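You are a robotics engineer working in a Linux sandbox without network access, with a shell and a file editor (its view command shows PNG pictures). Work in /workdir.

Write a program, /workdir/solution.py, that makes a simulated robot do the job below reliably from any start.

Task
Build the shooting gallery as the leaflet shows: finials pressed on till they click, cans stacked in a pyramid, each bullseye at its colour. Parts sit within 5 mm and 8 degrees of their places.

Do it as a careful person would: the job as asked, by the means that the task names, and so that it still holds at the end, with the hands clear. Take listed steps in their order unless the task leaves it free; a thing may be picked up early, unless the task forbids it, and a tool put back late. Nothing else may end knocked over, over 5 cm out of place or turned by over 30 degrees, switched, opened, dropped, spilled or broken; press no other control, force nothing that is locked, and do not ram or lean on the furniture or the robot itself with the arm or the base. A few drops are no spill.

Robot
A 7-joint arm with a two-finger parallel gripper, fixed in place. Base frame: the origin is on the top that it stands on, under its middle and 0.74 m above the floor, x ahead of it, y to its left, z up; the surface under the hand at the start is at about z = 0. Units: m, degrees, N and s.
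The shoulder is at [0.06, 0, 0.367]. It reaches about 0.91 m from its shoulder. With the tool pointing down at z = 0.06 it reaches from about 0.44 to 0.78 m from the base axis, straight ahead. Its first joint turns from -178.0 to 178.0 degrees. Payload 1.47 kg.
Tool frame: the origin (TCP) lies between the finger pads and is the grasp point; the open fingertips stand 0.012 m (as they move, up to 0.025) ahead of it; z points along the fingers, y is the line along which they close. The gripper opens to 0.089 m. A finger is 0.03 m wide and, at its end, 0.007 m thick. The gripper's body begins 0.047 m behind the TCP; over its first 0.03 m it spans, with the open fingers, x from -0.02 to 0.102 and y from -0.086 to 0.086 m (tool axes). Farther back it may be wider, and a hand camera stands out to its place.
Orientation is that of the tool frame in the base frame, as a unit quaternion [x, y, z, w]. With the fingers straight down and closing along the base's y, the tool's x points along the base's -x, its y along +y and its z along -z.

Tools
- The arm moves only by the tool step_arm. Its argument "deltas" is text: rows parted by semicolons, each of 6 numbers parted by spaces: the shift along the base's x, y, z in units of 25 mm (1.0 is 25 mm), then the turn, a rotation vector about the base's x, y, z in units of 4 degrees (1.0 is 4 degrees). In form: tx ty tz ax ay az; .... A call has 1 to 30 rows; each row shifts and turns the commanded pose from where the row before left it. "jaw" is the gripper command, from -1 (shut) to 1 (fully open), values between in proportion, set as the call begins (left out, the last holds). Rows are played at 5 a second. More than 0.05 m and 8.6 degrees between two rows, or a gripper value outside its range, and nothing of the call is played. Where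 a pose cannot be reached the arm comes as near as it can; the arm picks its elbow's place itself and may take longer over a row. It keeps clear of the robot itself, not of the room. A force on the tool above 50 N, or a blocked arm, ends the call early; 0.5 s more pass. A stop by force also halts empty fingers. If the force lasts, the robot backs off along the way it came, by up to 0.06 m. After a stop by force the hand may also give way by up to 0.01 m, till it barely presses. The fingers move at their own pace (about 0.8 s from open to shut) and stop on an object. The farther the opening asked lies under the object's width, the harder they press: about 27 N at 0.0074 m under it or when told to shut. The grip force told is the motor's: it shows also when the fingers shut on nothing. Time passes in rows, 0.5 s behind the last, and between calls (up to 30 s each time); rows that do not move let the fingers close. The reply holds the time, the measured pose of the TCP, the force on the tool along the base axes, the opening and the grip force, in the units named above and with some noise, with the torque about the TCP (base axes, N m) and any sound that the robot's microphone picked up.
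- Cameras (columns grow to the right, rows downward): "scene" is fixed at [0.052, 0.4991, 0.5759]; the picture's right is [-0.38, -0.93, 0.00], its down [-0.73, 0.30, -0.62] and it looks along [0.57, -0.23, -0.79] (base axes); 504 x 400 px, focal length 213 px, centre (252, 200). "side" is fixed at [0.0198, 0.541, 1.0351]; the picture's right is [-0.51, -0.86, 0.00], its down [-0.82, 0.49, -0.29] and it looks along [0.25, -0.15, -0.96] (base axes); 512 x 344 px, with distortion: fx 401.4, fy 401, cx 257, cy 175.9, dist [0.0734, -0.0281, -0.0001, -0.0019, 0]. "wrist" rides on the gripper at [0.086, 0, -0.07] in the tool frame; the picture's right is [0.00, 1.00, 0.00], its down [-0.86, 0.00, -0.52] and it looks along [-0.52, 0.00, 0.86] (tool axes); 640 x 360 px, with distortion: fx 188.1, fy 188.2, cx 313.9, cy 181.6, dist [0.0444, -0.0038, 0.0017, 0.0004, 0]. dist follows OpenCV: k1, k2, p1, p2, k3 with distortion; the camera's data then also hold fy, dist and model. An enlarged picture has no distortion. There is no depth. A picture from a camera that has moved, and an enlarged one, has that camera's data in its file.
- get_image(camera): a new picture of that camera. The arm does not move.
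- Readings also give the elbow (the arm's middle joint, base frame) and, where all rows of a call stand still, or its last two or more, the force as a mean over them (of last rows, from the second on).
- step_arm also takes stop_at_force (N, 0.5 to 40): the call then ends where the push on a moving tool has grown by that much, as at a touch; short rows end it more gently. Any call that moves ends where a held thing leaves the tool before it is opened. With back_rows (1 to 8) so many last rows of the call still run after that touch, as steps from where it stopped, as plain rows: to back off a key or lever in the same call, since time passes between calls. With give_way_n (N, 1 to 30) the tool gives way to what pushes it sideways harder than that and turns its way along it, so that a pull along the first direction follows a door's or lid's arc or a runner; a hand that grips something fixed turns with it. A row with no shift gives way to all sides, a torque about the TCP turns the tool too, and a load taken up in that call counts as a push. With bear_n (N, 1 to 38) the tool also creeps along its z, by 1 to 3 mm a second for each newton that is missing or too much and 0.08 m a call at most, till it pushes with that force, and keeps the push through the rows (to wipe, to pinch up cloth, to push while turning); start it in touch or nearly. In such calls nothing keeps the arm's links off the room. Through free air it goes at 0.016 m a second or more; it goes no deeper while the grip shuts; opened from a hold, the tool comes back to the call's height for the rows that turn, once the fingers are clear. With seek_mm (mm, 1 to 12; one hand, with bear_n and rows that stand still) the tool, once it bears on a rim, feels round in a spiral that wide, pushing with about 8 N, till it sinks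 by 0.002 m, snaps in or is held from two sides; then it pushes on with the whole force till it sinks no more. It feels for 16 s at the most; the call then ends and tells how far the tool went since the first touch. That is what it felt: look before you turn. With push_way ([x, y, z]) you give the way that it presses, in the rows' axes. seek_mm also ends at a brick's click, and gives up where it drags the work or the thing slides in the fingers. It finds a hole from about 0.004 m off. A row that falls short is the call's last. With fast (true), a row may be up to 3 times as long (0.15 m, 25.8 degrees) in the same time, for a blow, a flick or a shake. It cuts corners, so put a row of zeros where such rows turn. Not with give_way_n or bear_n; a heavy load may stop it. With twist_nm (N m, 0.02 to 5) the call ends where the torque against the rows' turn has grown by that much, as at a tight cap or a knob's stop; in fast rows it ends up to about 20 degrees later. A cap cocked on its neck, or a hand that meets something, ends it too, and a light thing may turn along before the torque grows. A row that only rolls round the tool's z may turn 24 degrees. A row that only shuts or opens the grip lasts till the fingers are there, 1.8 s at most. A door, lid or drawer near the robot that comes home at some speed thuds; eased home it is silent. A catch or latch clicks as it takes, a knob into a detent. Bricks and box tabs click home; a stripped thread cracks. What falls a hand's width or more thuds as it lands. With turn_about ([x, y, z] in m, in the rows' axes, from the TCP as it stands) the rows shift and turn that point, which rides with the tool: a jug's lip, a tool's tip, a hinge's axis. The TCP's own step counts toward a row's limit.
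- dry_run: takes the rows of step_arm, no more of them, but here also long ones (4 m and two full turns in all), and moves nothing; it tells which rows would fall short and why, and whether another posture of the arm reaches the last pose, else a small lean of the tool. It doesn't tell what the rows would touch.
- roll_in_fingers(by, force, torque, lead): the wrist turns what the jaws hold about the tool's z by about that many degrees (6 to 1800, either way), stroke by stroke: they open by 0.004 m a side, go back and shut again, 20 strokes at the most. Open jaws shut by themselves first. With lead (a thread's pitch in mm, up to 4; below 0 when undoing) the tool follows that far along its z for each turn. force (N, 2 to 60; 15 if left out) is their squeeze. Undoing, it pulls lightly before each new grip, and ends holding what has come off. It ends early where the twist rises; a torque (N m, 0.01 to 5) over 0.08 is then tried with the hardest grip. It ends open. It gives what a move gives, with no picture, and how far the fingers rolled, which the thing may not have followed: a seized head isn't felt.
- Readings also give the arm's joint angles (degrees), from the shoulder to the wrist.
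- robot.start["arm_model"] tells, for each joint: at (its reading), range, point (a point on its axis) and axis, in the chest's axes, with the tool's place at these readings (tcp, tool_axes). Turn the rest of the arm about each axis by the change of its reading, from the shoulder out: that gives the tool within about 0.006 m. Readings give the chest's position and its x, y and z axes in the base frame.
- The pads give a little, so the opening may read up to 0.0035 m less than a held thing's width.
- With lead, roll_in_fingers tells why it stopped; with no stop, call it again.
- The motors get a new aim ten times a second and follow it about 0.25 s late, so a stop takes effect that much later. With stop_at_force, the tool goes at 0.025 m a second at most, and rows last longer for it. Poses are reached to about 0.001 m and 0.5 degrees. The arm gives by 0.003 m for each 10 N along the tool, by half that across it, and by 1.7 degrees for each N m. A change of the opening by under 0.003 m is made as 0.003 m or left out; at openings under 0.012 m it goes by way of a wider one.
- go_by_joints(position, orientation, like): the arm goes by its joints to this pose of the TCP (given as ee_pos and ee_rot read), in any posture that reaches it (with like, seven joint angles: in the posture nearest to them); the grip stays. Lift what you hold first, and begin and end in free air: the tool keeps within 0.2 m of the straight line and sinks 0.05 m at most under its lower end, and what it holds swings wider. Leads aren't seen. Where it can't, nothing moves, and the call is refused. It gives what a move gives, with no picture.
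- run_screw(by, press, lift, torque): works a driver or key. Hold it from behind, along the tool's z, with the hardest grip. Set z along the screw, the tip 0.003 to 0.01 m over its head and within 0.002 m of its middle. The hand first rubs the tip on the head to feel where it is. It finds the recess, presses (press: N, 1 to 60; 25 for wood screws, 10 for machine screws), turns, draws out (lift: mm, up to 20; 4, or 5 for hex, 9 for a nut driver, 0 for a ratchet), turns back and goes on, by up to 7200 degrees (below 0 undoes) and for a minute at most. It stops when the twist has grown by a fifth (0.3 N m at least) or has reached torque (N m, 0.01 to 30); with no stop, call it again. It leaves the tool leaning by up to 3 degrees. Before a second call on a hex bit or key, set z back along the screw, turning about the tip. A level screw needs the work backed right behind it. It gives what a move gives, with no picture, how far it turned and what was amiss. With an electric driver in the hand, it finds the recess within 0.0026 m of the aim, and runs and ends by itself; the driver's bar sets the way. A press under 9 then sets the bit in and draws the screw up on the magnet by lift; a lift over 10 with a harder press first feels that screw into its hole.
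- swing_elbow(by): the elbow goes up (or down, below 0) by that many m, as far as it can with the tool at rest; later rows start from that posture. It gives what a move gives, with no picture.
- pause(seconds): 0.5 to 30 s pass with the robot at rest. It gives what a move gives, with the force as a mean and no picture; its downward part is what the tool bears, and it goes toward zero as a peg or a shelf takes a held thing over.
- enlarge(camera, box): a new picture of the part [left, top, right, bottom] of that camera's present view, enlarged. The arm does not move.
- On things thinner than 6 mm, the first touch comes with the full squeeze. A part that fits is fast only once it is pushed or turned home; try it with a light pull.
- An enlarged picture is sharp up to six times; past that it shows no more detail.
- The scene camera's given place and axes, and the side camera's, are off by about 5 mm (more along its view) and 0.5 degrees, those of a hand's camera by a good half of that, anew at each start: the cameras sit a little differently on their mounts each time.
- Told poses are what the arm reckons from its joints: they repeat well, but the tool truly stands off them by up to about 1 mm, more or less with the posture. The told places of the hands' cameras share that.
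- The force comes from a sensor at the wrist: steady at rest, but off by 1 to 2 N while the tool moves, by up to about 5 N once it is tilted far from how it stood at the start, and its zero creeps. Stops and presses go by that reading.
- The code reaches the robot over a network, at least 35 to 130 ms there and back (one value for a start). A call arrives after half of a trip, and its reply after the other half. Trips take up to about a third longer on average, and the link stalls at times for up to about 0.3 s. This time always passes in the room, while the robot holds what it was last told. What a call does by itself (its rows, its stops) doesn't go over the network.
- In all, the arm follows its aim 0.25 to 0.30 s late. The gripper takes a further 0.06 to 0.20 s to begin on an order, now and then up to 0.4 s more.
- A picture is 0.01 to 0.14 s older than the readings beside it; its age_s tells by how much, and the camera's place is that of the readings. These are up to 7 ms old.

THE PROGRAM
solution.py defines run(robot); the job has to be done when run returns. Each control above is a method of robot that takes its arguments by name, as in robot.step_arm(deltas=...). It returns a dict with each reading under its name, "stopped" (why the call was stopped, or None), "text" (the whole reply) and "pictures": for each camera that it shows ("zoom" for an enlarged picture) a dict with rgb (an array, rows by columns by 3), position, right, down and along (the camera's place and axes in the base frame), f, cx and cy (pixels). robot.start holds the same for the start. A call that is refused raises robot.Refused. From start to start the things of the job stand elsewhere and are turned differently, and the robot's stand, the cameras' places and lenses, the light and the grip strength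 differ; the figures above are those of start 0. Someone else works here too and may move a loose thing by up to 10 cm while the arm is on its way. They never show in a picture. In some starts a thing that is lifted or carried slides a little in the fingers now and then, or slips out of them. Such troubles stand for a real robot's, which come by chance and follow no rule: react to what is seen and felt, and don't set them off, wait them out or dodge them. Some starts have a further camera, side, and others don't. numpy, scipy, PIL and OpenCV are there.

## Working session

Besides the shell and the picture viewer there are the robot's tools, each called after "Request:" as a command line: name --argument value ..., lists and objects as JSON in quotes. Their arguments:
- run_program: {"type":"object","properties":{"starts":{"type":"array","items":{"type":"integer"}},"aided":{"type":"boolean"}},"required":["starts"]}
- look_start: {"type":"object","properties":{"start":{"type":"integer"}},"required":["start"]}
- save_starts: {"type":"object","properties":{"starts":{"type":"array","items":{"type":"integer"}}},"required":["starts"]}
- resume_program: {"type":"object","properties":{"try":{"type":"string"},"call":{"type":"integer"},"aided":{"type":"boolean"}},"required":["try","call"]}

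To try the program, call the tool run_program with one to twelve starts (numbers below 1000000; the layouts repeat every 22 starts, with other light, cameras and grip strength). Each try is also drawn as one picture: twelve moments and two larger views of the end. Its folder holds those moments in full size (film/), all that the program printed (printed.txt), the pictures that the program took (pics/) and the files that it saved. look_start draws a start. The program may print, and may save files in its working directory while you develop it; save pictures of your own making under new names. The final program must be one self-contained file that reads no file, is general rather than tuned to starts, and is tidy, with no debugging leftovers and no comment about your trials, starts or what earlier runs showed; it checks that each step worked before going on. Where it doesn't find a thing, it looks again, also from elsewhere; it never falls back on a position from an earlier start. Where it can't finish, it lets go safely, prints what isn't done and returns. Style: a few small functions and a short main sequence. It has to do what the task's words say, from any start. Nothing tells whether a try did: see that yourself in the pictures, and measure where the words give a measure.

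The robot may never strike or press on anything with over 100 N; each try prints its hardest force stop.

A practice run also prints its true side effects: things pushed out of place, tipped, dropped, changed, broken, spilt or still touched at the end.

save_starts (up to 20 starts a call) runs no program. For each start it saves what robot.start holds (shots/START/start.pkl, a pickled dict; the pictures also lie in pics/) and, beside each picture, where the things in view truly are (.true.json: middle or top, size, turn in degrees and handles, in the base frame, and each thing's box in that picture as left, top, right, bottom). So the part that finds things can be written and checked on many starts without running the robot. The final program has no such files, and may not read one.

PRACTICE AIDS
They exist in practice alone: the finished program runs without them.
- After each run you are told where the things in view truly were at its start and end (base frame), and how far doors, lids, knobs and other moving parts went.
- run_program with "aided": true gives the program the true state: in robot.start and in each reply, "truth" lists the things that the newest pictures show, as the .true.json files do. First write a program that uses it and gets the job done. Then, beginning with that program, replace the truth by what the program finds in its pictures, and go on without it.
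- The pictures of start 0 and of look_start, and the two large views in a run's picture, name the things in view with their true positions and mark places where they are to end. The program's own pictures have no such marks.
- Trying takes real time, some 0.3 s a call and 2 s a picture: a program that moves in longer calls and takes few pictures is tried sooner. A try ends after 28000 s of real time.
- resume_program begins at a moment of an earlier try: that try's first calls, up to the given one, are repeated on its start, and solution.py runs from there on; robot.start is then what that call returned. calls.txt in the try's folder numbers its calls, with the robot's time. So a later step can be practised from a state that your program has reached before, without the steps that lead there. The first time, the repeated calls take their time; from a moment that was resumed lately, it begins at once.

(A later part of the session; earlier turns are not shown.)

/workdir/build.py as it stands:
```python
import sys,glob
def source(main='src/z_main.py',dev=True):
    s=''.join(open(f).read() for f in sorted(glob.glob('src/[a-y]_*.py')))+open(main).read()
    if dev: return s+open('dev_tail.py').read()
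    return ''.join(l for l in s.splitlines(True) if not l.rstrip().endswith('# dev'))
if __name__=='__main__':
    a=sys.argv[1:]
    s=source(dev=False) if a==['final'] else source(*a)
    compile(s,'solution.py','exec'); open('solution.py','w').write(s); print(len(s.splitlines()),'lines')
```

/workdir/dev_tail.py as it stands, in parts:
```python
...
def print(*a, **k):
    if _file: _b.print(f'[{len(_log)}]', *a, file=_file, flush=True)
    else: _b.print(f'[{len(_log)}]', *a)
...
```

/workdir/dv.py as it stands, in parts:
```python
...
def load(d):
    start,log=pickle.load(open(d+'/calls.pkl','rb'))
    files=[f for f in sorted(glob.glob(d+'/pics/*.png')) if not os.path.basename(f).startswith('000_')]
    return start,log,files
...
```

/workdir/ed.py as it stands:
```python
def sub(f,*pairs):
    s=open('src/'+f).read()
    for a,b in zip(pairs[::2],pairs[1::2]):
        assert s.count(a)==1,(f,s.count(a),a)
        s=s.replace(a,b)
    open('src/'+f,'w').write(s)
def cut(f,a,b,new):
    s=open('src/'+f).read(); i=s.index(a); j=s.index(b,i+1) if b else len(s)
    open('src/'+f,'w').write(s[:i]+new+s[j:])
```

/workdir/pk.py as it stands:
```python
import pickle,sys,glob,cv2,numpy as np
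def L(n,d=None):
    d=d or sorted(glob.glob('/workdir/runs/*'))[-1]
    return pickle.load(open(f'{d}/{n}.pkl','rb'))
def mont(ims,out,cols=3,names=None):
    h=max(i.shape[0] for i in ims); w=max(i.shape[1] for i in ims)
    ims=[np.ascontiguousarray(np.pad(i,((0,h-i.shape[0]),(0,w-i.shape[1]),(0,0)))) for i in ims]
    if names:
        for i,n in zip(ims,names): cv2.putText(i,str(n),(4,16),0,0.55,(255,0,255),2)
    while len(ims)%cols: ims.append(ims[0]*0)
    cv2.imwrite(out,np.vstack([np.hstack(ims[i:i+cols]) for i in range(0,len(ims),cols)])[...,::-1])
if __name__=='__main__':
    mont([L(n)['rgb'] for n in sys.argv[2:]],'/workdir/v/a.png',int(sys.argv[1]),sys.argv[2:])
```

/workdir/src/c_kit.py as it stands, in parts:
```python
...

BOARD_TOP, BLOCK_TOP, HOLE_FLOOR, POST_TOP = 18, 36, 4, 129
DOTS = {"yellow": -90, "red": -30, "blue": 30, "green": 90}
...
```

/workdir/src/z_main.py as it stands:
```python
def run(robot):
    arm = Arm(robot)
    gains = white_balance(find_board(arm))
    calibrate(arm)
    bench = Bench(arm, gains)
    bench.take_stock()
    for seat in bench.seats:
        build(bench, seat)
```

View /workdir/runs/010_start2/film.png

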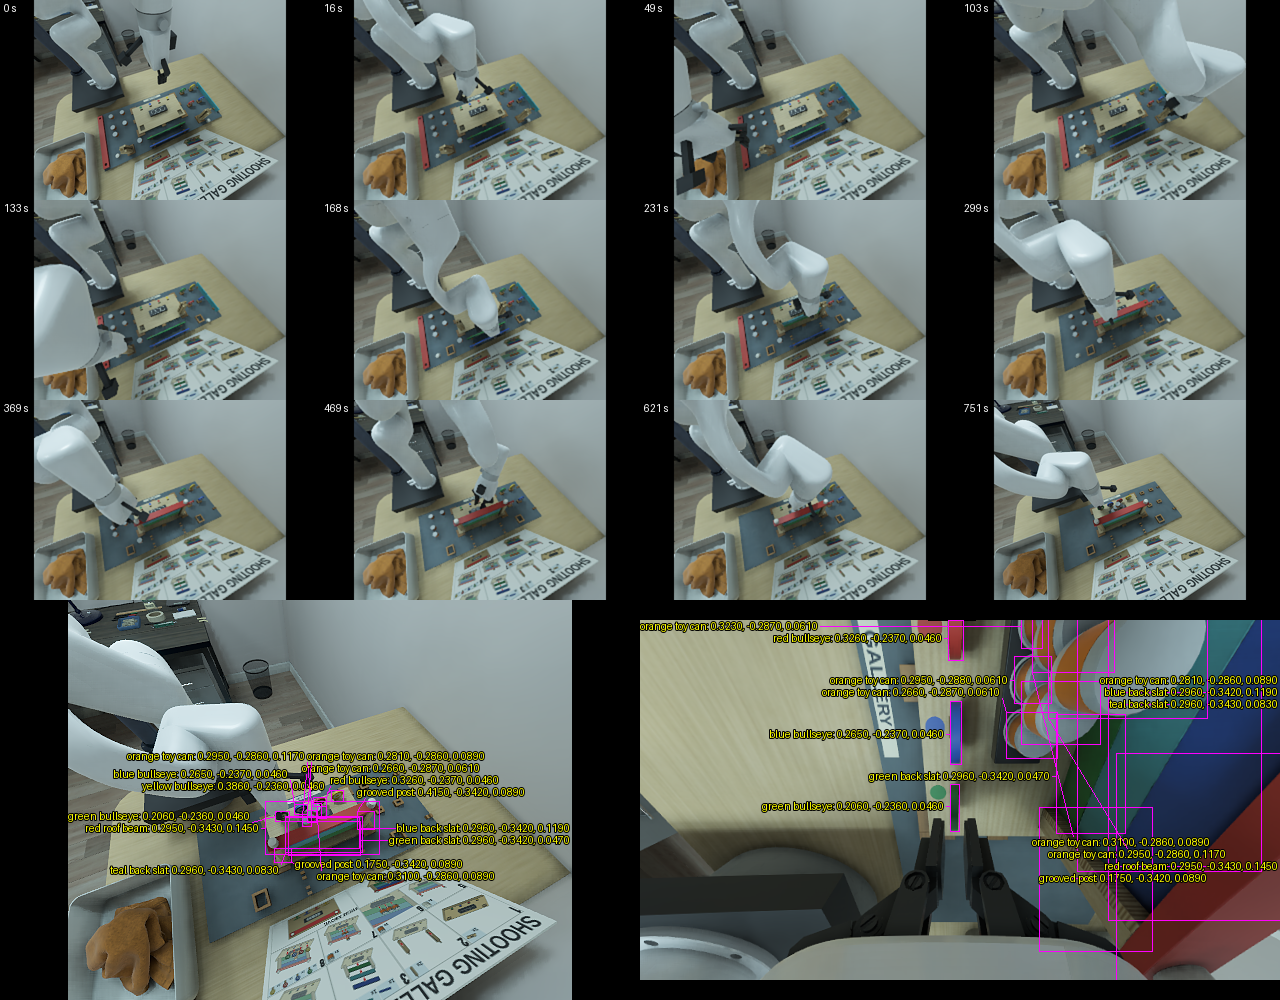

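```bash
cd /workdir; python3 - <<'E'
from ed import *
sub('c_kit.py',"18, 36, 4, 129","18, 36, 3.5, 128.5")
E
python3 build.py; nproc; python3 - <<'E'
import pickle
s,l=pickle.load(open('runs/010_start2/calls.pkl','rb'))
for i in (49,180,198,217):
    print(l[i][1]); print(l[i][2]['text']); print({k:v for k,v in l[i][2].items() if k not in('text','truth')}); print()
E
```

```text
1137 lines
2
{'deltas': '-0.0004 -0.0000 -0.1200 -0.0031 0.0050 -0.0096;-0.0004 -0.0000 -0.1200 -0.0031 0.0050 -0.0096;-0.0004 -0.0000 -0.1200 -0.0031 0.0050 -0.0096;-0.0004 -0.0000 -0.1200 -0.0031 0.0050 -0.0096;-0.0004 -0.0000 -0.1200 -0.0031 0.0050 -0.0096;-0.0004 -0.0000 -0.1200 -0.0031 0.0050 -0.0096;-0.0004 -0.0000 -0.1200 -0.0031 0.0050 -0.0096;-0.0004 -0.0000 -0.1200 -0.0030 0.0050 -0.0096;0.0000 0.0000 0.0000 0.0000 0.0000 0.0000', 'stop_at_force': 10}
t: 112.9
ee_pos: [0.4156, -0.3434, 0.1512]
ee_rot: [1.0, 0.003, -0.003, -0.002]
wrist_force: [-0.3, 0.4, -0.3]
torque: [0.06, 0.04, -0.01]
opening: 0.028
finger_force: 28.5
joint angles: [-52.9, 20.5, 9.0, 122.3, -5.2, 38.0, -40.6]
elbow: [0.1581, -0.1161, 0.6233]
joints allow a turn about the tool's z of: [260.0, -170.0]
chest position: [0.0, -0.0, 0.3671]
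chest axes: [[1.0, 0.0, 0.0], [0.0, 1.0, 0.0], [0.0, 0.0, 1.0]]
stopped in row 6: the force on the tool changed by as much as was asked; the commanded pose now lies on the row's line, as far along as the tool got
{'stopped': "stopped in row 6: the force on the tool changed by as much as was asked; the commanded pose now lies on the row's line, as far along as the tool got", 't': 112.9, 'ee_pos': [0.4156, -0.3434, 0.1512], 'ee_rot': [1.0, 0.003, -0.003, -0.002], 'wrist_force': [-0.3, 0.4, -0.3], 'torque': [0.06, 0.04, -0.01], 'opening': 0.028, 'finger_force': 28.5, 'joint angles': [-52.9, 20.5, 9.0, 122.3, -5.2, 38.0, -40.6], 'elbow': [0.1581, -0.1161, 0.6233], "joints allow a turn about the tool's z of": [260.0, -170.0], 'chest position': [0.0, -0.0, 0.3671], 'chest axes': [[1.0, 0.0, 0.0], [0.0, 1.0, 0.0], [0.0, 0.0, 1.0]], 'stopped in row 6': "the force on the tool changed by as much as was asked; the commanded pose now lies on the row's line, as far along as the tool got", 'pictures': {}}

{'deltas': '0.0006 -0.0001 -0.1143 -0.0055 -0.0022 0.0075;0.0006 -0.0001 -0.1143 -0.0055 -0.0022 0.0075;0.0006 -0.0001 -0.1143 -0.0055 -0.0022 0.0075;0.0006 -0.0001 -0.1143 -0.0055 -0.0022 0.0075;0.0006 -0.0001 -0.1143 -0.0055 -0.0022 0.0075;0.0006 -0.0001 -0.1143 -0.0055 -0.0022 0.0075;0.0006 -0.0001 -0.1143 -0.0055 -0.0022 0.0075;0.0006 -0.0001 -0.1143 -0.0055 -0.0022 0.0075;0.0006 -0.0001 -0.1143 -0.0055 -0.0022 0.0075;0.0006 -0.0001 -0.1143 -0.0055 -0.0022 0.0075;0.0000 0.0000 0.0000 0.0000 0.0000 0.0000', 'stop_at_force': 30}
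t: 325.2
ee_pos: [0.4229, -0.3458, 0.1802]
ee_rot: [0.94, -0.34, 0.017, 0.005]
wrist_force: [-1.2, 1.6, 14.8]
torque: [-0.02, -0.02, -0.01]
opening: 0.02
finger_force: 28.4
joint angles: [-38.5, 16.7, -5.3, 122.5, 2.9, 38.9, -6.0]
elbow: [0.162, -0.0869, 0.6332]
joints allow a turn about the tool's z of: [220.0, -180.0]
chest position: [-0.0001, 0.0001, 0.3671]
chest axes: [[1.0, 0.0, 0.0002], [0.0, 1.0, -0.0002], [-0.0002, 0.0002, 1.0]]
heard: snap
{'stopped': None, 't': 325.2, 'ee_pos': [0.4229, -0.3458, 0.1802], 'ee_rot': [0.94, -0.34, 0.017, 0.005], 'wrist_force': [-1.2, 1.6, 14.8], 'torque': [-0.02, -0.02, -0.01], 'opening': 0.02, 'finger_force': 28.4, 'joint angles': [-38.5, 16.7, -5.3, 122.5, 2.9, 38.9, -6.0], 'elbow': [0.162, -0.0869, 0.6332], "joints allow a turn about the tool's z of": [220.0, -180.0], 'chest position': [-0.0001, 0.0001, 0.3671], 'chest axes': [[1.0, 0.0, 0.0002], [0.0, 1.0, -0.0002], [-0.0002, 0.0002, 1.0]], 'heard': 'snap', 'pictures': {}}

{'deltas': '-0.0001 -0.0005 -0.1138 0.0014 -0.0067 0.0050;-0.0001 -0.0005 -0.1138 0.0014 -0.0067 0.0050;-0.0001 -0.0005 -0.1138 0.0014 -0.0067 0.0050;-0.0001 -0.0005 -0.1138 0.0014 -0.0067 0.0050;-0.0001 -0.0005 -0.1138 0.0014 -0.0067 0.0050;-0.0001 -0.0005 -0.1138 0.0014 -0.0067 0.0050;-0.0001 -0.0005 -0.1138 0.0014 -0.0067 0.0050;-0.0001 -0.0005 -0.1138 0.0015 -0.0067 0.0050;-0.0001 -0.0005 -0.1138 0.0015 -0.0067 0.0050;-0.0001 -0.0005 -0.1138 0.0015 -0.0067 0.0050;0.0000 0.0000 0.0000 0.0000 0.0000 0.0000', 'stop_at_force': 30}
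t: 359.3
ee_pos: [0.1647, -0.3387, 0.1786]
ee_rot: [0.903, -0.417, 0.094, 0.042]
wrist_force: [-0.1, 1.5, 16.6]
torque: [-0.1, -0.09, -0.02]
opening: 0.0208
finger_force: 28.2
joint angles: [-40.3, -13.3, -37.4, 160.8, -6.9, 19.6, -21.7]
elbow: [0.0189, -0.0071, 0.662]
joints allow a turn about the tool's z of: [210.0, -190.0]
chest position: [0.0, 0.0001, 0.3671]
chest axes: [[1.0, 0.0, 0.0001], [0.0, 1.0, -0.0002], [-0.0001, 0.0002, 1.0]]
heard: snap
{'stopped': None, 't': 359.3, 'ee_pos': [0.1647, -0.3387, 0.1786], 'ee_rot': [0.903, -0.417, 0.094, 0.042], 'wrist_force': [-0.1, 1.5, 16.6], 'torque': [-0.1, -0.09, -0.02], 'opening': 0.0208, 'finger_force': 28.2, 'joint angles': [-40.3, -13.3, -37.4, 160.8, -6.9, 19.6, -21.7], 'elbow': [0.0189, -0.0071, 0.662], "joints allow a turn about the tool's z of": [210.0, -190.0], 'chest position': [0.0, 0.0001, 0.3671], 'chest axes': [[1.0, 0.0, 0.0001], [0.0, 1.0, -0.0002], [-0.0001, 0.0002, 1.0]], 'heard': 'snap', 'pictures': {}}

{'deltas': '0.0006 0.0005 -0.0927 -0.0086 0.0074 -0.0227;0.0006 0.0005 -0.0927 -0.0086 0.0074 -0.0227;0.0006 0.0005 -0.0927 -0.0086 0.0074 -0.0227;0.0000 0.0000 0.0000 0.0000 0.0000 0.0000', 'stop_at_force': 3}
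t: 400.0
ee_pos: [0.2714, -0.2769, 0.079]
ee_rot: [0.862, 0.501, -0.073, 0.043]
wrist_force: [-0.3, 0.3, 0.2]
torque: [-0.05, -0.02, 0.01]
opening: 0.0248
finger_force: 28.2
joint angles: [-28.2, 13.8, -23.0, 155.2, -23.6, 9.3, -87.5]
elbow: [0.1529, -0.0729, 0.6402]
joints allow a turn about the tool's z of: [330.0, -100.0]
chest position: [0.0, -0.0, 0.3671]
chest axes: [[1.0, 0.0, 0.0], [0.0, 1.0, 0.0], [0.0, 0.0, 1.0]]
stopped in row 3: the force on the tool changed by as much as was asked; the commanded pose now lies on the row's line, as far along as the tool got
{'stopped': "stopped in row 3: the force on the tool changed by as much as was asked; the commanded pose now lies on the row's line, as far along as the tool got", 't': 400.0, 'ee_pos': [0.2714, -0.2769, 0.079], 'ee_rot': [0.862, 0.501, -0.073, 0.043], 'wrist_force': [-0.3, 0.3, 0.2], 'torque': [-0.05, -0.02, 0.01], 'opening': 0.0248, 'finger_force': 28.2, 'joint angles': [-28.2, 13.8, -23.0, 155.2, -23.6, 9.3, -87.5], 'elbow': [0.1529, -0.0729, 0.6402], "joints allow a turn about the tool's z of": [330.0, -100.0], 'chest position': [0.0, -0.0, 0.3671], 'chest axes': [[1.0, 0.0, 0.0], [0.0, 1.0, 0.0], [0.0, 0.0, 1.0]], 'stopped in row 3': "the force on the tool changed by as much as was asked; the commanded pose now lies on the row's line, as far along as the tool got", 'pictures': {}}
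```

Request:
run_program --starts '[0,4,5,7,8,9]'

```text
start 0: the program ran to its end; ended at 202 s after 107 calls; force stops 0; side effects: gal slat teal is still touched; picture: runs/011_start0/film.png
truly, at the start (base frame, m): grooved post middle [0.423, 0.605, 0.086], turned -90.0 degrees; grooved post middle [0.423, 0.185, 0.086], turned 90.0 degrees; green back slat middle [0.41, 0.395, 0.029], turned -90.0 degrees; teal back slat middle [0.313, 0.73, 0.029], turned 0.0 degrees; blue back slat middle [0.45, 0.395, 0.029], turned -90.0 degrees; red roof beam middle [0.313, 0.06, 0.017], turned 0.0 degrees; yellow bullseye middle [0.223, 0.67, 0.043], turned -90.0 degrees; red bullseye middle [0.323, 0.598, 0.043], turned -90.0 degrees; blue bullseye middle [0.323, 0.67, 0.043], turned -90.0 degrees; green bullseye middle [0.223, 0.598, 0.043], turned -90.0 degrees; orange toy can middle [0.334, 0.203, 0.025], turned -13.0 degrees; orange toy can middle [0.342, 0.104, 0.025], turned -89.0 degrees; orange toy can middle [0.258, 0.217, 0.025], turned 163.0 degrees; orange toy can middle [0.278, 0.126, 0.025], turned -90.0 degrees; orange toy can middle [0.208, 0.192, 0.025], turned -90.0 degrees; orange toy can middle [0.208, 0.126, 0.025], turned -90.0 degrees
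truly, at the end (base frame, m): grooved post middle [0.342, 0.515, 0.089], turned -90.0 degrees; grooved post middle [0.342, 0.275, 0.089], turned 90.0 degrees; green back slat middle [0.342, 0.395, 0.047], turned -90.0 degrees; teal back slat middle [0.343, 0.397, 0.174], turned 87.0 degrees; blue back slat middle [0.45, 0.395, 0.029], turned -90.0 degrees; red roof beam middle [0.313, 0.06, 0.017], turned 0.0 degrees; yellow bullseye middle [0.223, 0.67, 0.043], turned -90.0 degrees; red bullseye middle [0.323, 0.598, 0.043], turned -90.0 degrees; blue bullseye middle [0.323, 0.67, 0.043], turned -90.0 degrees; green bullseye middle [0.223, 0.598, 0.043], turned -90.0 degrees; orange toy can middle [0.334, 0.203, 0.025], turned -13.0 degrees; orange toy can middle [0.342, 0.104, 0.025], turned -89.0 degrees; orange toy can middle [0.258, 0.217, 0.025], turned 163.0 degrees; orange toy can middle [0.278, 0.126, 0.025], turned -90.0 degrees; orange toy can middle [0.208, 0.192, 0.025], turned -90.0 degrees; orange toy can middle [0.208, 0.126, 0.025], turned -90.0 degrees
(most recent call last):
  File "solution.py", line 1133, in run
    try: _run(_Rec(robot))
         ~~~~^^^^^^^^^^^^^
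  File "solution.py", line 1093, in run
    build(bench, seat)
    ~~~~~^^^^^^^^^^^^^
  File "solution.py", line 1080, in build
    place(bench, part, held, seat)
    ~~~~~^^^^^^^^^^^^^^^^^^^^^^^^^
  File "solution.py", line 1058, in place
    held, goal = aim(bench, part, held, seat)
                 ~~~^^^^^^^^^^^^^^^^^^^^^^^^^
  File "solution.py", line 1040, in aim
    raise Trouble("it cannot be made out in the hand")
<run_path>.Trouble: it cannot be made out in the hand

calls 107 pictures 33 real s 189

start 4: the program ran to its end; ended at 289 s after 166 calls; force stops 0; side effects: none; picture: runs/011_start4/film.png
truly, at the start (base frame, m): grooved post middle [0.605, -0.373, 0.086], turned -180.0 degrees; grooved post middle [0.185, -0.373, 0.086], turned 0.0 degrees; green back slat middle [0.395, -0.36, 0.029], turned 180.0 degrees; teal back slat middle [0.73, -0.263, 0.029], turned -90.0 degrees; blue back slat middle [0.395, -0.4, 0.029], turned 180.0 degrees; red roof beam middle [0.06, -0.263, 0.017], turned -90.0 degrees; yellow bullseye middle [0.67, -0.173, 0.043], turned 180.0 degrees; red bullseye middle [0.598, -0.273, 0.043], turned 180.0 degrees; blue bullseye middle [0.67, -0.273, 0.043], turned 180.0 degrees; green bullseye middle [0.598, -0.173, 0.043], turned 180.0 degrees; orange toy can middle [0.18, -0.318, 0.025], turned 58.0 degrees; orange toy can middle [0.121, -0.348, 0.025], turned -93.0 degrees; orange toy can middle [0.192, -0.228, 0.025], turned 180.0 degrees; orange toy can middle [0.126, -0.228, 0.025], turned 180.0 degrees; orange toy can middle [0.192, -0.158, 0.025], turned 180.0 degrees; orange toy can middle [0.126, -0.158, 0.025], turned 180.0 degrees
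truly, at the end (base frame, m): grooved post middle [0.515, -0.292, 0.089], turned -180.0 degrees; grooved post middle [0.275, -0.292, 0.089], turned 0.0 degrees; green back slat middle [0.395, -0.292, 0.047], turned 180.0 degrees; teal back slat middle [0.396, -0.293, 0.083], turned 0.0 degrees; blue back slat middle [0.395, -0.292, 0.119], turned -180.0 degrees; red roof beam middle [0.396, -0.292, 0.145], turned 0.0 degrees; yellow bullseye middle [0.67, -0.173, 0.043], turned -180.0 degrees; red bullseye middle [0.598, -0.273, 0.043], turned -180.0 degrees; blue bullseye middle [0.67, -0.273, 0.043], turned -180.0 degrees; green bullseye middle [0.598, -0.173, 0.043], turned -180.0 degrees; orange toy can middle [0.18, -0.318, 0.025], turned 58.0 degrees; orange toy can middle [0.121, -0.348, 0.025], turned -93.0 degrees; orange toy can middle [0.192, -0.228, 0.025], turned -180.0 degrees; orange toy can middle [0.126, -0.228, 0.025], turned -180.0 degrees; orange toy can middle [0.192, -0.158, 0.025], turned -180.0 degrees; orange toy can middle [0.126, -0.158, 0.025], turned -180.0 degrees
Traceback (most recent call last):
  File "solution.py", line 1133, in run
    try: _run(_Rec(robot))
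         ~~~~^^^^^^^^^^^^^
  File "solution.py", line 1093, in run
    build(bench, seat)
    ~~~~~^^^^^^^^^^^^^
  File "solution.py", line 1078, in build
    plan = approach(bench, part, seat)
  File "solution.py", line 1009, in approach
    raise Trouble("it is no longer where it was")
<run_path>.Trouble: it is no longer where it was

calls 166 pictures 47 real s 239

start 5: the program ran to its end; ended at 311 s after 168 calls; force stops 0; side effects: none; picture: runs/011_start5/film.png
truly, at the start (base frame, m): grooved post middle [0.366, 0.232, 0.086], turned -45.0 degrees; grooved post middle [0.663, -0.065, 0.086], turned 135.0 degrees; green back slat middle [0.506, 0.074, 0.029], turned -45.0 degrees; teal back slat middle [0.2, 0.243, 0.029], turned 45.0 degrees; blue back slat middle [0.534, 0.103, 0.029], turned -45.0 degrees; red roof beam middle [0.674, -0.231, 0.017], turned 45.0 degrees; yellow bullseye middle [0.179, 0.136, 0.043], turned -45.0 degrees; red bullseye middle [0.301, 0.156, 0.043], turned -45.0 degrees; blue bullseye middle [0.25, 0.207, 0.043], turned -45.0 degrees; green bullseye middle [0.23, 0.086, 0.043], turned -45.0 degrees; orange toy can middle [0.605, -0.113, 0.025], turned -45.0 degrees; orange toy can middle [0.68, -0.163, 0.025], turned -4.0 degrees; orange toy can middle [0.556, -0.163, 0.025], turned -45.0 degrees; orange toy can middle [0.618, -0.209, 0.025], turned 122.0 degrees; orange toy can middle [0.506, -0.212, 0.025], turned -45.0 degrees; orange toy can middle [0.553, -0.259, 0.025], turned -45.0 degrees
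truly, at the end (base frame, m): grooved post middle [0.373, 0.111, 0.089], turned -45.0 degrees; grooved post middle [0.542, -0.059, 0.089], turned 135.0 degrees; green back slat middle [0.457, 0.026, 0.047], turned -45.0 degrees; teal back slat middle [0.458, 0.026, 0.083], turned -45.0 degrees; blue back slat middle [0.457, 0.026, 0.119], turned -45.0 degrees; red roof beam middle [0.458, 0.025, 0.145], turned -45.0 degrees; yellow bullseye middle [0.179, 0.136, 0.043], turned -45.0 degrees; red bullseye middle [0.301, 0.156, 0.043], turned -45.0 degrees; blue bullseye middle [0.25, 0.207, 0.043], turned -45.0 degrees; green bullseye middle [0.23, 0.086, 0.043], turned -45.0 degrees; orange toy can middle [0.605, -0.113, 0.025], turned -45.0 degrees; orange toy can middle [0.68, -0.163, 0.025], turned -4.0 degrees; orange toy can middle [0.556, -0.163, 0.025], turned -45.0 degrees; orange toy can middle [0.618, -0.209, 0.025], turned 122.0 degrees; orange toy can middle [0.506, -0.212, 0.025], turned -45.0 degrees; orange toy can middle [0.553, -0.259, 0.025], turned -45.0 degrees
^^^^^^^^^^^^
  File "solution.py", line 1093, in run
    build(bench, seat)
    ~~~~~^^^^^^^^^^^^^
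  File "solution.py", line 1080, in build
    place(bench, part, held, seat)
    ~~~~~^^^^^^^^^^^^^^^^^^^^^^^^^
  File "solution.py", line 1056, in place
    must(bench.travel(at(z=depth + 30) @ hand, (part, held)))
    ~~~~^^^^^^^^^^^^^^^^^^^^^^^^^^^^^^^^^^^^^^^^^^^^^^^^^^^^^
  File "solution.py", line 976, in must
    raise Trouble(f"the arm was stopped: {stop}")
<run_path>.Trouble: the arm was stopped: stopped in row 19: the held thing left the tool; the commanded pose is now the measured one

calls 168 pictures 47 real s 248

start 7: the program ran to its end; ended at 228 s after 116 calls; force stops 0; side effects: gal slat teal is still touched; picture: runs/011_start7/film.png
truly, at the start (base frame, m): grooved post middle [0.655, -0.373, 0.086], turned -180.0 degrees; grooved post middle [0.235, -0.373, 0.086], turned 0.0 degrees; green back slat middle [0.445, -0.36, 0.029], turned -180.0 degrees; teal back slat middle [0.78, -0.263, 0.029], turned -90.0 degrees; blue back slat middle [0.445, -0.4, 0.029], turned -180.0 degrees; red roof beam middle [0.11, -0.263, 0.017], turned -90.0 degrees; yellow bullseye middle [0.72, -0.173, 0.043], turned -180.0 degrees; red bullseye middle [0.648, -0.273, 0.043], turned -180.0 degrees; blue bullseye middle [0.72, -0.273, 0.043], turned -180.0 degrees; green bullseye middle [0.648, -0.173, 0.043], turned -180.0 degrees; orange toy can middle [0.242, -0.298, 0.025], turned -180.0 degrees; orange toy can middle [0.188, -0.313, 0.025], turned 92.0 degrees; orange toy can middle [0.242, -0.228, 0.025], turned -180.0 degrees; orange toy can middle [0.171, -0.254, 0.025], turned -135.0 degrees; orange toy can middle [0.242, -0.158, 0.025], turned -180.0 degrees; orange toy can middle [0.176, -0.158, 0.025], turned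 -180.0 degrees
truly, at the end (base frame, m): grooved post middle [0.565, -0.292, 0.089], turned 180.0 degrees; grooved post middle [0.325, -0.292, 0.089], turned 0.0 degrees; green back slat middle [0.446, -0.292, 0.047], turned -180.0 degrees; teal back slat middle [0.446, -0.291, 0.183], turned 0.0 degrees; blue back slat middle [0.445, -0.4, 0.029], turned -180.0 degrees; red roof beam middle [0.11, -0.263, 0.017], turned -90.0 degrees; yellow bullseye middle [0.72, -0.173, 0.043], turned -180.0 degrees; red bullseye middle [0.648, -0.273, 0.043], turned -180.0 degrees; blue bullseye middle [0.72, -0.273, 0.043], turned -180.0 degrees; green bullseye middle [0.648, -0.173, 0.043], turned -180.0 degrees; orange toy can middle [0.242, -0.298, 0.025], turned -180.0 degrees; orange toy can middle [0.188, -0.313, 0.025], turned 92.0 degrees; orange toy can middle [0.242, -0.228, 0.025], turned -180.0 degrees; orange toy can middle [0.171, -0.254, 0.025], turned -135.0 degrees; orange toy can middle [0.242, -0.158, 0.025], turned -180.0 degrees; orange toy can middle [0.176, -0.158, 0.025], turned -180.0 degrees
Traceback (most recent call last):
  File "solution.py", line 1133, in run
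    try: _run(_Rec(robot))
         ~~~~^^^^^^^^^^^^^
  File "solution.py", line 1093, in run
    build(bench, seat)
    ~~~~~^^^^^^^^^^^^^
  File "solution.py", line 1080, in build
    place(bench, part, held, seat)
    ~~~~~^^^^^^^^^^^^^^^^^^^^^^^^^
  File "solution.py", line 1069, in place
    raise Trouble("it does not go in")
<run_path>.Trouble: it does not go in

calls 116 pictures 36 real s 210

start 8: the program ran to its end; ended at 280 s after 168 calls; force stops 0; side effects: none; picture: runs/011_start8/film.png
truly, at the start (base frame, m): grooved post middle [0.727, 0.129, 0.086], turned -135.0 degrees; grooved post middle [0.43, -0.168, 0.086], turned 45.0 degrees; green back slat middle [0.569, -0.011, 0.029], turned -135.0 degrees; teal back slat middle [0.738, 0.295, 0.029], turned -45.0 degrees; blue back slat middle [0.597, -0.039, 0.029], turned -135.0 degrees; red roof beam middle [0.264, -0.179, 0.017], turned -45.0 degrees; yellow bullseye middle [0.632, 0.316, 0.043], turned -135.0 degrees; red bullseye middle [0.651, 0.194, 0.043], turned -135.0 degrees; blue bullseye middle [0.702, 0.245, 0.043], turned -135.0 degrees; green bullseye middle [0.581, 0.265, 0.043], turned -135.0 degrees; orange toy can middle [0.455, -0.115, 0.025], turned 148.0 degrees; orange toy can middle [0.354, -0.106, 0.025], turned -58.0 degrees; orange toy can middle [0.325, -0.031, 0.025], turned 42.0 degrees; orange toy can middle [0.301, -0.132, 0.025], turned -131.0 degrees; orange toy can middle [0.283, -0.011, 0.025], turned -135.0 degrees; orange toy can middle [0.236, -0.058, 0.025], turned -135.0 degrees
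truly, at the end (base frame, m): grooved post middle [0.606, 0.122, 0.089], turned -135.0 degrees; grooved post middle [0.437, -0.048, 0.089], turned 45.0 degrees; green back slat middle [0.522, 0.038, 0.047], turned -135.0 degrees; teal back slat middle [0.521, 0.037, 0.083], turned 45.0 degrees; blue back slat middle [0.521, 0.038, 0.119], turned -135.0 degrees; red roof beam middle [0.523, 0.037, 0.145], turned 45.0 degrees; yellow bullseye middle [0.632, 0.316, 0.043], turned -135.0 degrees; red bullseye middle [0.651, 0.194, 0.043], turned -135.0 degrees; blue bullseye middle [0.702, 0.245, 0.043], turned -135.0 degrees; green bullseye middle [0.581, 0.265, 0.043], turned -135.0 degrees; orange toy can middle [0.455, -0.115, 0.025], turned 148.0 degrees; orange toy can middle [0.354, -0.106, 0.025], turned -58.0 degrees; orange toy can middle [0.325, -0.031, 0.025], turned 42.0 degrees; orange toy can middle [0.301, -0.132, 0.025], turned -131.0 degrees; orange toy can middle [0.283, -0.011, 0.025], turned -135.0 degrees; orange toy can middle [0.236, -0.058, 0.025], turned -135.0 degrees
Traceback (most recent call last):
  File "solution.py", line 1133, in run
    try: _run(_Rec(robot))
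         ~~~~^^^^^^^^^^^^^
  File "solution.py", line 1093, in run
    build(bench, seat)
    ~~~~~^^^^^^^^^^^^^
  File "solution.py", line 1078, in build
    plan = approach(bench, part, seat)
  File "solution.py", line 1009, in approach
    raise Trouble("it is no longer where it was")
<run_path>.Trouble: it is no longer where it was

calls 168 pictures 48 real s 228

start 9: the program ran to its end; ended at 136 s after 64 calls; force stops 0; side effects: none; picture: runs/011_start9/film.png
truly, at the start (base frame, m): grooved post middle [0.366, 0.232, 0.086], turned -45.0 degrees; grooved post middle [0.663, -0.065, 0.086], turned 135.0 degrees; green back slat middle [0.506, 0.074, 0.029], turned -45.0 degrees; teal back slat middle [0.2, 0.243, 0.029], turned 45.0 degrees; blue back slat middle [0.534, 0.103, 0.029], turned -45.0 degrees; red roof beam middle [0.674, -0.231, 0.017], turned 45.0 degrees; yellow bullseye middle [0.179, 0.136, 0.043], turned -45.0 degrees; red bullseye middle [0.301, 0.156, 0.043], turned -45.0 degrees; blue bullseye middle [0.25, 0.207, 0.043], turned -45.0 degrees; green bullseye middle [0.23, 0.086, 0.043], turned -45.0 degrees; orange toy can middle [0.615, -0.117, 0.025], turned -101.0 degrees; orange toy can middle [0.65, -0.175, 0.025], turned -82.0 degrees; orange toy can middle [0.556, -0.163, 0.025], turned -45.0 degrees; orange toy can middle [0.602, -0.209, 0.025], turned -45.0 degrees; orange toy can middle [0.506, -0.212, 0.025], turned -45.0 degrees; orange toy can middle [0.553, -0.259, 0.025], turned -45.0 degrees
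truly, at the end (base frame, m): grooved post middle [0.373, 0.111, 0.089], turned -45.0 degrees; grooved post middle [0.663, -0.065, 0.086], turned 135.0 degrees; green back slat middle [0.506, 0.074, 0.029], turned -45.0 degrees; teal back slat middle [0.2, 0.243, 0.029], turned 45.0 degrees; blue back slat middle [0.534, 0.103, 0.029], turned -45.0 degrees; red roof beam middle [0.674, -0.231, 0.017], turned 45.0 degrees; yellow bullseye middle [0.179, 0.136, 0.043], turned -45.0 degrees; red bullseye middle [0.301, 0.156, 0.043], turned -45.0 degrees; blue bullseye middle [0.25, 0.207, 0.043], turned -45.0 degrees; green bullseye middle [0.23, 0.086, 0.043], turned -45.0 degrees; orange toy can middle [0.615, -0.117, 0.025], turned -101.0 degrees; orange toy can middle [0.65, -0.175, 0.025], turned -82.0 degrees; orange toy can middle [0.556, -0.163, 0.025], turned -45.0 degrees; orange toy can middle [0.602, -0.209, 0.025], turned -45.0 degrees; orange toy can middle [0.506, -0.212, 0.025], turned -45.0 degrees; orange toy can middle [0.553, -0.259, 0.025], turned -45.0 degrees
Traceback (most recent call last):
  File "solution.py", line 1133, in run
    try: _run(_Rec(robot))
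         ~~~~^^^^^^^^^^^^^
  File "solution.py", line 1093, in run
    build(bench, seat)
    ~~~~~^^^^^^^^^^^^^
  File "solution.py", line 1079, in build
    held = pick(bench, part, plan)
  File "solution.py", line 1026, in pick
    raise Trouble("the jaws did not close on it")
<run_path>.Trouble: the jaws did not close on it

calls 64 pictures 21 real s 156
```

```bash
cd /workdir; for s in 0 4 5 7 8 9; do echo "=== $s"; grep -E "find|calibrated" runs/011_start$s/log.txt | grep -E "can|finial|calib" | cut -c1-200;  grep -v enlarge runs/011_start$s/log.txt | grep '^\[' | tail -n 19 | cut -c1-170; done
```

```text
=== 0
[16] calibrated [ 0.88 -5.03  0.67 -0.29 -0.22  0.07 -2.5   0.62 -4.28 -0.19] rms 0.09270889057390426 kit [287.67 395.21  10.62  -0.     0.   -89.94]
[32] find can orange 0.95(269,-80,0;0) 0.95(291,54,0;0) 0.94(203,-80,1;0) 0.94(192,46,0;0) 0.92(178,-30,1;0) 0.91(269,-10,0;0) 0.27(-244,94,1;0) 0.24(227,89,0;0)
[32] find finial white 0.94(-246,95,0;0) 0.92(228,89,0;0) 0.42(1,-106,0;0) 0.29(-44,-109,0;0)
[72] sight slat [ 0.57  0.54  0.28 -0.    0.   -0.04] 0.91
[78] closed 6.0 [-0.63 -0.04 -0.1 ] [0.5, -0.2, 0.0] [0.07, 0.06, 0.02] 26.2
[79] lifted 6.0 [0.3, -0.1, -0.2] [0.01, 0.06, 0.01]
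[79] travel 0 15 4.5 [-20.7  54.  181.6]
[82] in hand [ 0.19 -0.04 -1.6   0.01  1.13  0.03] 0.84
[82] site [0. 0. 0.] 0.0
[86] lined up [-0.71  0.11 -0.48  0.07 -0.01 -0.12]
[87] lowered [-0.65  0.6  -1.78  0.16 -0.42 -0.04] [0.0, 0.6, 3.0] [-0.27, 0.06, -0.02] 6.0
[88] released [ 0.1   0.34 -2.91 -0.32 -0.26  0.  ] [0.3, -0.1, 0.2]
[91] sight slat [-0.    0.34  0.67 -0.06 -0.2  -0.12] 0.96
[91] RESULT slat [-0.    0.34  0.67] 0.2
[91] plan slat teal 3.6 grip [ 20.    0.   25.3   0.  -20.    0. ] roll 10 pick [-334.45   45.57   27.98] 90 710
[93] travel 0 90 2.7 [-334.45   45.57   62.98]
[97] sight slat [ 0.2  -1.51  0.    0.   -0.   -0.12] 0.62
[103] closed 6.8999999999999995 [-0.2   1.36  0.14] [2.2, 0.2, -1.2] [0.16, 0.3, -0.54] 26.2
[104] lifted 6.0 [1.7, -1.3, -1.5] [0.16, 0.15, 0.11]
[104] travel 0 15 5.9 [-19.72  54.   183.63]
[107] in hand [-3.09  0.04  0.37  0.13  1.76  0.37] 0.29
[107] Traceback (most recent call last):
=== 4
[16] calibrated [-1.39 -0.22 -4.63 -0.15 -0.3   0.27 -3.33 -2.08  1.94 -0.4 ] rms 0.10727697040373461 kit [ 395.51 -237.73   11.17   -0.     -0.   -179.91]
[32] find can orange 0.94(269,-10,0;0) 0.94(203,-80,0;0) 0.90(269,-80,0;0) 0.90(203,-10,1;0) 0.84(215,80,0;0) 0.71(274,110,0;0) 0.25(-343,235,-3;0) 0.23(254,167,0;0)
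[32] find finial white 0.83(255,169,0;0) 0.55(-347,239,-3;0) 0.32(44,-109,0;0) 0.32(-14,-106,0;0)
[141] RESULT slat [0.  0.1 0.6] 0.2
[141] plan beam red 2.8 grip [35.    0.    4.35  0.    5.    0.  ] roll -6 pick [335.29  59.62   7.1 ] 90 332
[143] travel 0 30 13.3 [335.29  59.62  42.1 ]
[146] sight beam [-0.48  0.36 -0.48  0.   -0.    0.04] 0.91
[152] closed 28.5 [0.07 0.51 0.03] [0.6, -0.3, 0.5] [-0.06, 0.06, 0.03] 23.8
[153] lifted 28.5 [0.3, -0.1, -0.2] [-0.01, 0.05, 0.01]
[153] travel 55 0 17.9 [-34.93  54.   186.83]
[156] in hand [ 0.14  0.33 -4.27  0.08  0.35 -0.29] 0.77
[156] site [0. 0. 0.] 0.0
[157] lined up [-0.24 -0.07 -0.19 -0.19  0.29  0.19]
[158]   ! step_arm {'stopped': "stopped in row 12: the force on the tool changed by as much as was asked; the commanded pose now lies on the row's line, as far along as t
[158] lowered [-0.27  1.14  1.01  0.27 -0.17  0.09] [-0.1, 0.0, 0.9] [0.0, -0.01, -0.01] 28.5
[159] released [-0.3   1.04  0.9   0.27 -0.17  0.09] [0.1, 0.0, 0.6]
[162] sight beam [-0.36 -0.61 -0.63  0.17  0.1  -0.08] 0.99
[162] RESULT beam [-0.36 -0.61 -0.63] 0.2
[162] plan finial white 1.6 grip [ -6.     0.    11.89   0.   -35.     0.  ] roll 0 pick [-341.98  236.33    9.  ] 150 683
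[164] travel 0 0 15.7 [-341.98  236.33   44.  ]
[166] sight finial [-1.06 -0.29  0.17 -0.   -0.   -0.  ] 0.24
[166] Traceback (most recent call last):
=== 5
[16] calibrated [ 2.67  0.63 -1.92 -0.14 -0.04 -0.08  1.58 -1.89  0.78  0.05] rms 0.09746078441927222 kit [419.37 -11.97  11.25  -0.     0.   -44.93]
[33] find can orange 0.93(269,-80,0;0) 0.93(203,-80,0;0) 0.92(280,1,0;0) 0.88(291,77,0;0) 0.85(203,60,0;0) 0.83(203,-10,0;0) 0.30(304,238,-3;0) 0.21(-300,103,0;0)
[33] find finial white 0.88(-304,100,0;0) 0.54(303,238,-3;0) 0.36(13,-106,0;0) 0.25(-41,-109,0;0)
[143] closed 28.0 [ 0.01 -0.22  0.02] [-0.2, -0.3, 0.3] [0.01, -0.03, 0.0] 22.9
[144] lifted 28.0 [0.1, -0.2, -0.6] [-0.02, 0.05, 0.02]
[144] travel 0 0 15.2 [-70.08  54.   186.93]
[147] in hand [-2.62 -0.07  0.17 -0.01 -0.71 -0.06] 0.84
[147] site [0. 0. 0.] 0.0
[151] lined up [-0.08 -0.57  0.04 -0.16 -0.12 -0.22]
[152]   ! step_arm {'stopped': "stopped in row 12: the force on the tool changed by as much as was asked; the commanded pose now lies on the row's line, as far along as t
[152] lowered [ 0.17  0.22 -0.74 -0.39 -0.46 -0.23] [-0.6, -0.2, 0.5] [0.01, 0.01, 0.02] 28.0
[153] released [ 0.27  0.52 -1.29 -0.39 -0.46 -0.23] [-0.2, -0.1, -0.2]
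[156] sight beam [ 0.1   0.1   0.06 -0.15 -0.68 -0.2 ] 0.97
[156] RESULT beam [0.1  0.1  0.06] 0.7
[156] plan finial white 0.7 grip [-6.    0.    4.35  0.   -5.    0.  ] roll 0 pick [-298.59   96.91    4.66] 150 340
[158] travel 0 0 7.6 [-298.59   96.91   39.66]
[161] sight finial [-0.32  0.74 -0.13 -0.   -0.   -0.  ] 1.0
[166] closed 20.8 [-0.25 -0.47  0.01] [-0.3, -0.3, 0.2] [0.04, -0.04, 0.0] 23.0
[167] lifted 20.8 [0.1, 0.0, -0.2] [-0.01, 0.02, 0.0]
[167] travel 0 0 12.1 [-126.98   48.83  186.96]
[168]   ! step_arm {'stopped': 'stopped in row 19: the held thing left the tool; the commanded pose is now the measured one', 'heard': 'thud', 'stopped in row 19': 'the h
[168] Traceback (most recent call last):
=== 7
[16] calibrated [-1.54 -2.24 -3.21 -0.09  0.11  0.08 -3.22  0.81 -0.12 -0.07] rms 0.09922839102212028 kit [ 445.16 -238.79   11.47    0.     -0.    179.99]
[32] find can orange 0.96(274,16,0;0) 0.94(203,-80,0;0) 0.93(203,-10,0;0) 0.93(269,-80,0;0) 0.90(257,75,0;0) 0.88(203,60,0;0) 0.27(286,114,0;0) 0.26(-299,105,0;0)
[32] find finial white 0.97(287,116,0;0) 0.91(-302,104,1;0) 0.36(-14,-106,0;0) 0.34(14,-106,1;0)
[96] closed 7.2 [-0.09  0.83 -0.58] [-2.9, 0.0, 0.6] [0.18, 0.1, -0.66] 27.8
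[97] lifted 5.8999999999999995 [0.0, -0.6, -1.4] [0.01, 0.0, 0.01]
[97] travel 0 15 4.6 [-19.66  54.   183.87]
[100] in hand [ 0.34  0.12 -2.64  0.02 -2.11  0.08] 0.76
[100] site [0. 0. 0.] 0.0
[101] lined up [-0.23 -0.14  0.26 -0.13 -0.29 -0.  ]
[102]   ! step_arm {'stopped': "stopped in row 17: the force on the tool changed by as much as was asked; the commanded pose now lies on the row's line, as far along as t
[102] lowered [-0.44  0.49  6.67  0.23  0.17  0.06] [-1.1, 0.1, 0.9] [-0.01, -0.11, -0.02] 5.8999999999999995
[105] in hand [-2.57 -0.1  -0.07  0.09  1.12  0.27] 0.77
[105] site [0. 0. 0.] 0.0
[106] lined up [ 0.16  0.35 -0.03 -0.24 -0.37  0.3 ]
[107]   ! step_arm {'stopped': "stopped in row 17: the force on the tool changed by as much as was asked; the commanded pose now lies on the row's line, as far along as t
[107] lowered [-0.66  0.57  5.16  0.02  0.1  -0.21] [-1.1, -0.2, 0.4] [0.02, -0.09, 0.03] 5.8999999999999995
[110] in hand [-0.46 -0.03 -0.2  -0.01  0.83 -0.02] 0.78
[110] site [0. 0. 0.] 0.0
[114] lined up [-0.33 -0.14  0.32 -0.45 -0.26 -0.26]
[115]   ! step_arm {'stopped': "stopped in row 17: the force on the tool changed by as much as was asked; the commanded pose now lies on the row's line, as far along as t
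[115] lowered [-0.83  0.82  4.86  0.23 -0.03  0.32] [-0.8, -0.4, 0.6] [-0.02, 0.01, -0.01] 5.8999999999999995
[116] Traceback (most recent call last):
=== 8
[16] calibrated [ 1.93  0.96  5.78 -0.1   0.01 -0.01  4.34 -0.77 -6.54 -0.04] rms 0.08934430907292067 kit [ 482.51   74.98   10.67   -0.     -0.   -135.  ]
[32] find can orange 0.95(203,-80,1;0) 0.95(269,-80,1;0) 0.95(275,18,1;0) 0.92(154,115,1;0) 0.92(187,-36,1;0) 0.88(220,37,1;0) 0.23(-273,187,-3;0) 0.19(225,188,-3;0)
[32] find finial white 0.45(226,188,-3;0) 0.35(-276,187,-3;0) 0.34(-43,-106,0;0) 0.31(0,-106,0;0)
[140] RESULT slat [0.26 0.17 2.5 ] 0.2
[140] plan beam red 2.5 grip [35.    0.    4.35  0.    5.    0.  ] roll -6 pick [334.97  60.71   7.88] 90 342
[142] travel 0 30 13.6 [334.97  60.71  42.88]
[145] sight beam [-0.23  1.25 -0.37 -0.   -0.   -0.07] 0.8
[151] closed 28.299999999999997 [-0.32  0.19  0.53] [0.3, 0.0, 0.2] [0.08, 0.08, 0.01] 26.8
[152] lifted 28.299999999999997 [0.0, 0.2, -0.8] [-0.03, -0.02, 0.02]
[152] travel 0 0 12.9 [-35.28  54.   186.33]
[155] in hand [-2.66  0.31 -3.47  0.1   0.37 -0.48] 0.91
[155] site [0. 0. 0.] 0.0
[159] lined up [-0.74  0.17  0.36 -0.3   0.5   0.08]
[160]   ! step_arm {'stopped': "stopped in row 12: the force on the tool changed by as much as was asked; the commanded pose now lies on the row's line, as far along as t
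[160] lowered [-1.    1.43 -0.25 -0.15 -0.05 -0.28] [0.2, 0.5, -0.7] [-0.05, 0.02, 0.03] 28.299999999999997
[161] released [-1.07  1.7  -0.39 -0.15 -0.05 -0.28] [0.0, 0.1, 0.1]
[164] sight beam [-1.44  1.17 -0.06  0.05 -0.07  0.03] 0.99
[164] RESULT beam [-1.44  1.17 -0.06] 0.1
[164] plan finial white 1.3 grip [ -6.    0.   11.3   0.  -20.    0. ] roll 0 pick [-271.    182.84    8.23] 140 670
[166] travel 0 0 14.3 [-271.    182.84   43.23]
[168] sight finial [-3.09  2.33  0.06  0.    0.    0.  ] 0.34
[168] Traceback (most recent call last):
=== 9
[16] calibrated [-0.05 -1.    1.96  0.2  -0.07 -0.17  0.66  1.5  -3.5   0.11] rms 0.08684776096486431 kit [419.03 -12.18  10.89   0.    -0.   -45.  ]
[33] find can orange 0.96(269,-10,0;0) 0.94(203,-80,0;0) 0.94(269,-80,0;0) 0.89(213,64,0;0) 0.89(278,48,0;0) 0.83(203,-10,0;0) 0.21(-262,237,-3;0) 0.18(-2,-106,0;0)
[33] find finial white 0.52(-263,237,-3;0) 0.32(-43,-109,0;0) 0.30(1,-106,0;0) 0.28(245,137,-1;0)
[33] plan post wood 0.0 grip [  0.   0. 100.   0.   0.  90.] roll 0 pick [-209.74  135.19  100.34] 90 384
[35] travel 0 0 15.0 [-209.74  135.19  161.34]
[37] sight post [-0.06 -0.05 -0.6  -0.    0.    0.21] 0.88
[42] closed 24.1 [-0.34 -0.07 -0.57] [-0.5, -0.1, 0.5] [0.03, -0.04, -0.01] 25.7
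[43] lifted 24.1 [-0.3, 0.2, -0.1] [-0.03, -0.04, -0.01]
[43] travel 0 0 4.2 [-120.     54.21  147.67]
[46] in hand [-0.48 -0.13 -1.59 -0.09 -0.32 -0.08] 0.92
[46] site [-0.03  0.03  0.01] 0.69
[50] lined up [-0.51 -0.83 -0.34 -0.27  0.28  0.2 ]
[51]   ! step_arm {'stopped': "stopped in row 9: the force on the tool changed by as much as was asked; the commanded pose now lies on the row's line, as far along as the
[51] lowered [ 0.38 -0.46 -1.35 -0.04 -0.06 -0.16] [-1.1, -0.6, 0.8] [0.03, -0.04, -0.01] 24.1
[52] released [ 0.27 -0.4  -1.35 -0.04 -0.06 -0.16] [-0.3, -0.2, 0.0]
[54] sight post [-0.12 -1.06 -1.23 -0.46  0.01 -0.5 ] 0.8
[54] RESULT post [-0.14 -1.03 -1.22] 0.5
[54] plan post wood 0.1 grip [  0.   0. 100.  -0.  -0. -90.] roll 0 pick [-33.65 177.72  96.94] -1 481
[56] travel 0 0 4.0 [-33.65 177.72 157.94]
[58] sight post [ 2.    0.83  0.27 -0.    0.    0.34] 0.52
[64] closed 0.0 [ 0.33 -0.22 -0.3 ] [-0.7, 0.3, 0.4] [-0.05, -0.11, -0.01] 19.7
[64] Traceback (most recent call last):
```

```bash
cd /workdir; grep find runs/011_start9/log.txt | cut -c1-200; python3 - <<'E'
import cv2,glob
from pk import mont
ims=[];names=[]
for d,n in (('0',97),('0',96),('0',106),('0',107),('4',166),('8',168),('9',58),('7',99),('7',100)):
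    f=f'runs/011_start{d}/o{n:03d}.jpg'
    im=cv2.imread(f)
    if im is None: print('no',f); continue
    ims.append(im[...,::-1]); names.append(f'{d}:{n}')
mont(ims,'v/a.png',3,names)
E
ls runs/011_start5 runs/011_start5/film
```

```text
[33] find beam red 0.93(335,25,0;90) 0.11(336,-177,-3;90)
[33] find slat blue 0.63(0,162,0;0)
[33] find slat green 0.79(0,122,0;0)
[33] find slat teal 0.46(-336,25,-1;90)
[33] find post wood 0.78(-210,135,0;0) 0.78(-210,135,0;0) 0.78(-210,135,0;0) 0.65(-210,135,0;180)
[33] find bullseye blue 0.57(-275,35,1;0) 0.05(24,-59,18;1)
[33] find bullseye green 0.77(-203,-65,1;1) 0.04(89,-64,18;-4)
[33] find bullseye red 0.72(-203,35,1;0) 0.33(323,-84,0;79) 0.33(333,-84,0;85)
[33] find bullseye yellow 0.71(-275,-66,0;2) 0.06(-82,-59,18;-7)
[33] find can orange 0.96(269,-10,0;0) 0.94(203,-80,0;0) 0.94(269,-80,0;0) 0.89(213,64,0;0) 0.89(278,48,0;0) 0.83(203,-10,0;0) 0.21(-262,237,-3;0) 0.18(-2,-106,0;0)
[33] find finial white 0.52(-263,237,-3;0) 0.32(-43,-109,0;0) 0.30(1,-106,0;0) 0.28(245,137,-1;0)
runs/011_start5:
calls.pkl
calls.txt
film
film.png
log.txt
o037.jpg
o046.jpg
o051.jpg
o055.jpg
o062.jpg
o068.jpg
o072.jpg
o073.jpg
o079.jpg
o080.jpg
o086.jpg
o087.jpg
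o091.jpg
o092.jpg
o101.jpg
o102.jpg
o110.jpg
o111.jpg
o115.jpg
o116.jpg
o124.jpg
o125.jpg
o133.jpg
o134.jpg
o138.jpg
o139.jpg
o146.jpg
o147.jpg
o155.jpg
o156.jpg
o161.jpg
pics
printed.txt
solution.py
survey.pkl

runs/011_start5/film:
00_0s.png
01_12s.png
02_30s.png
03_51s.png
04_97s.png
05_116s.png
06_133s.png
07_159s.png
08_186s.png
09_230s.png
10_273s.png
11_311s.png
```

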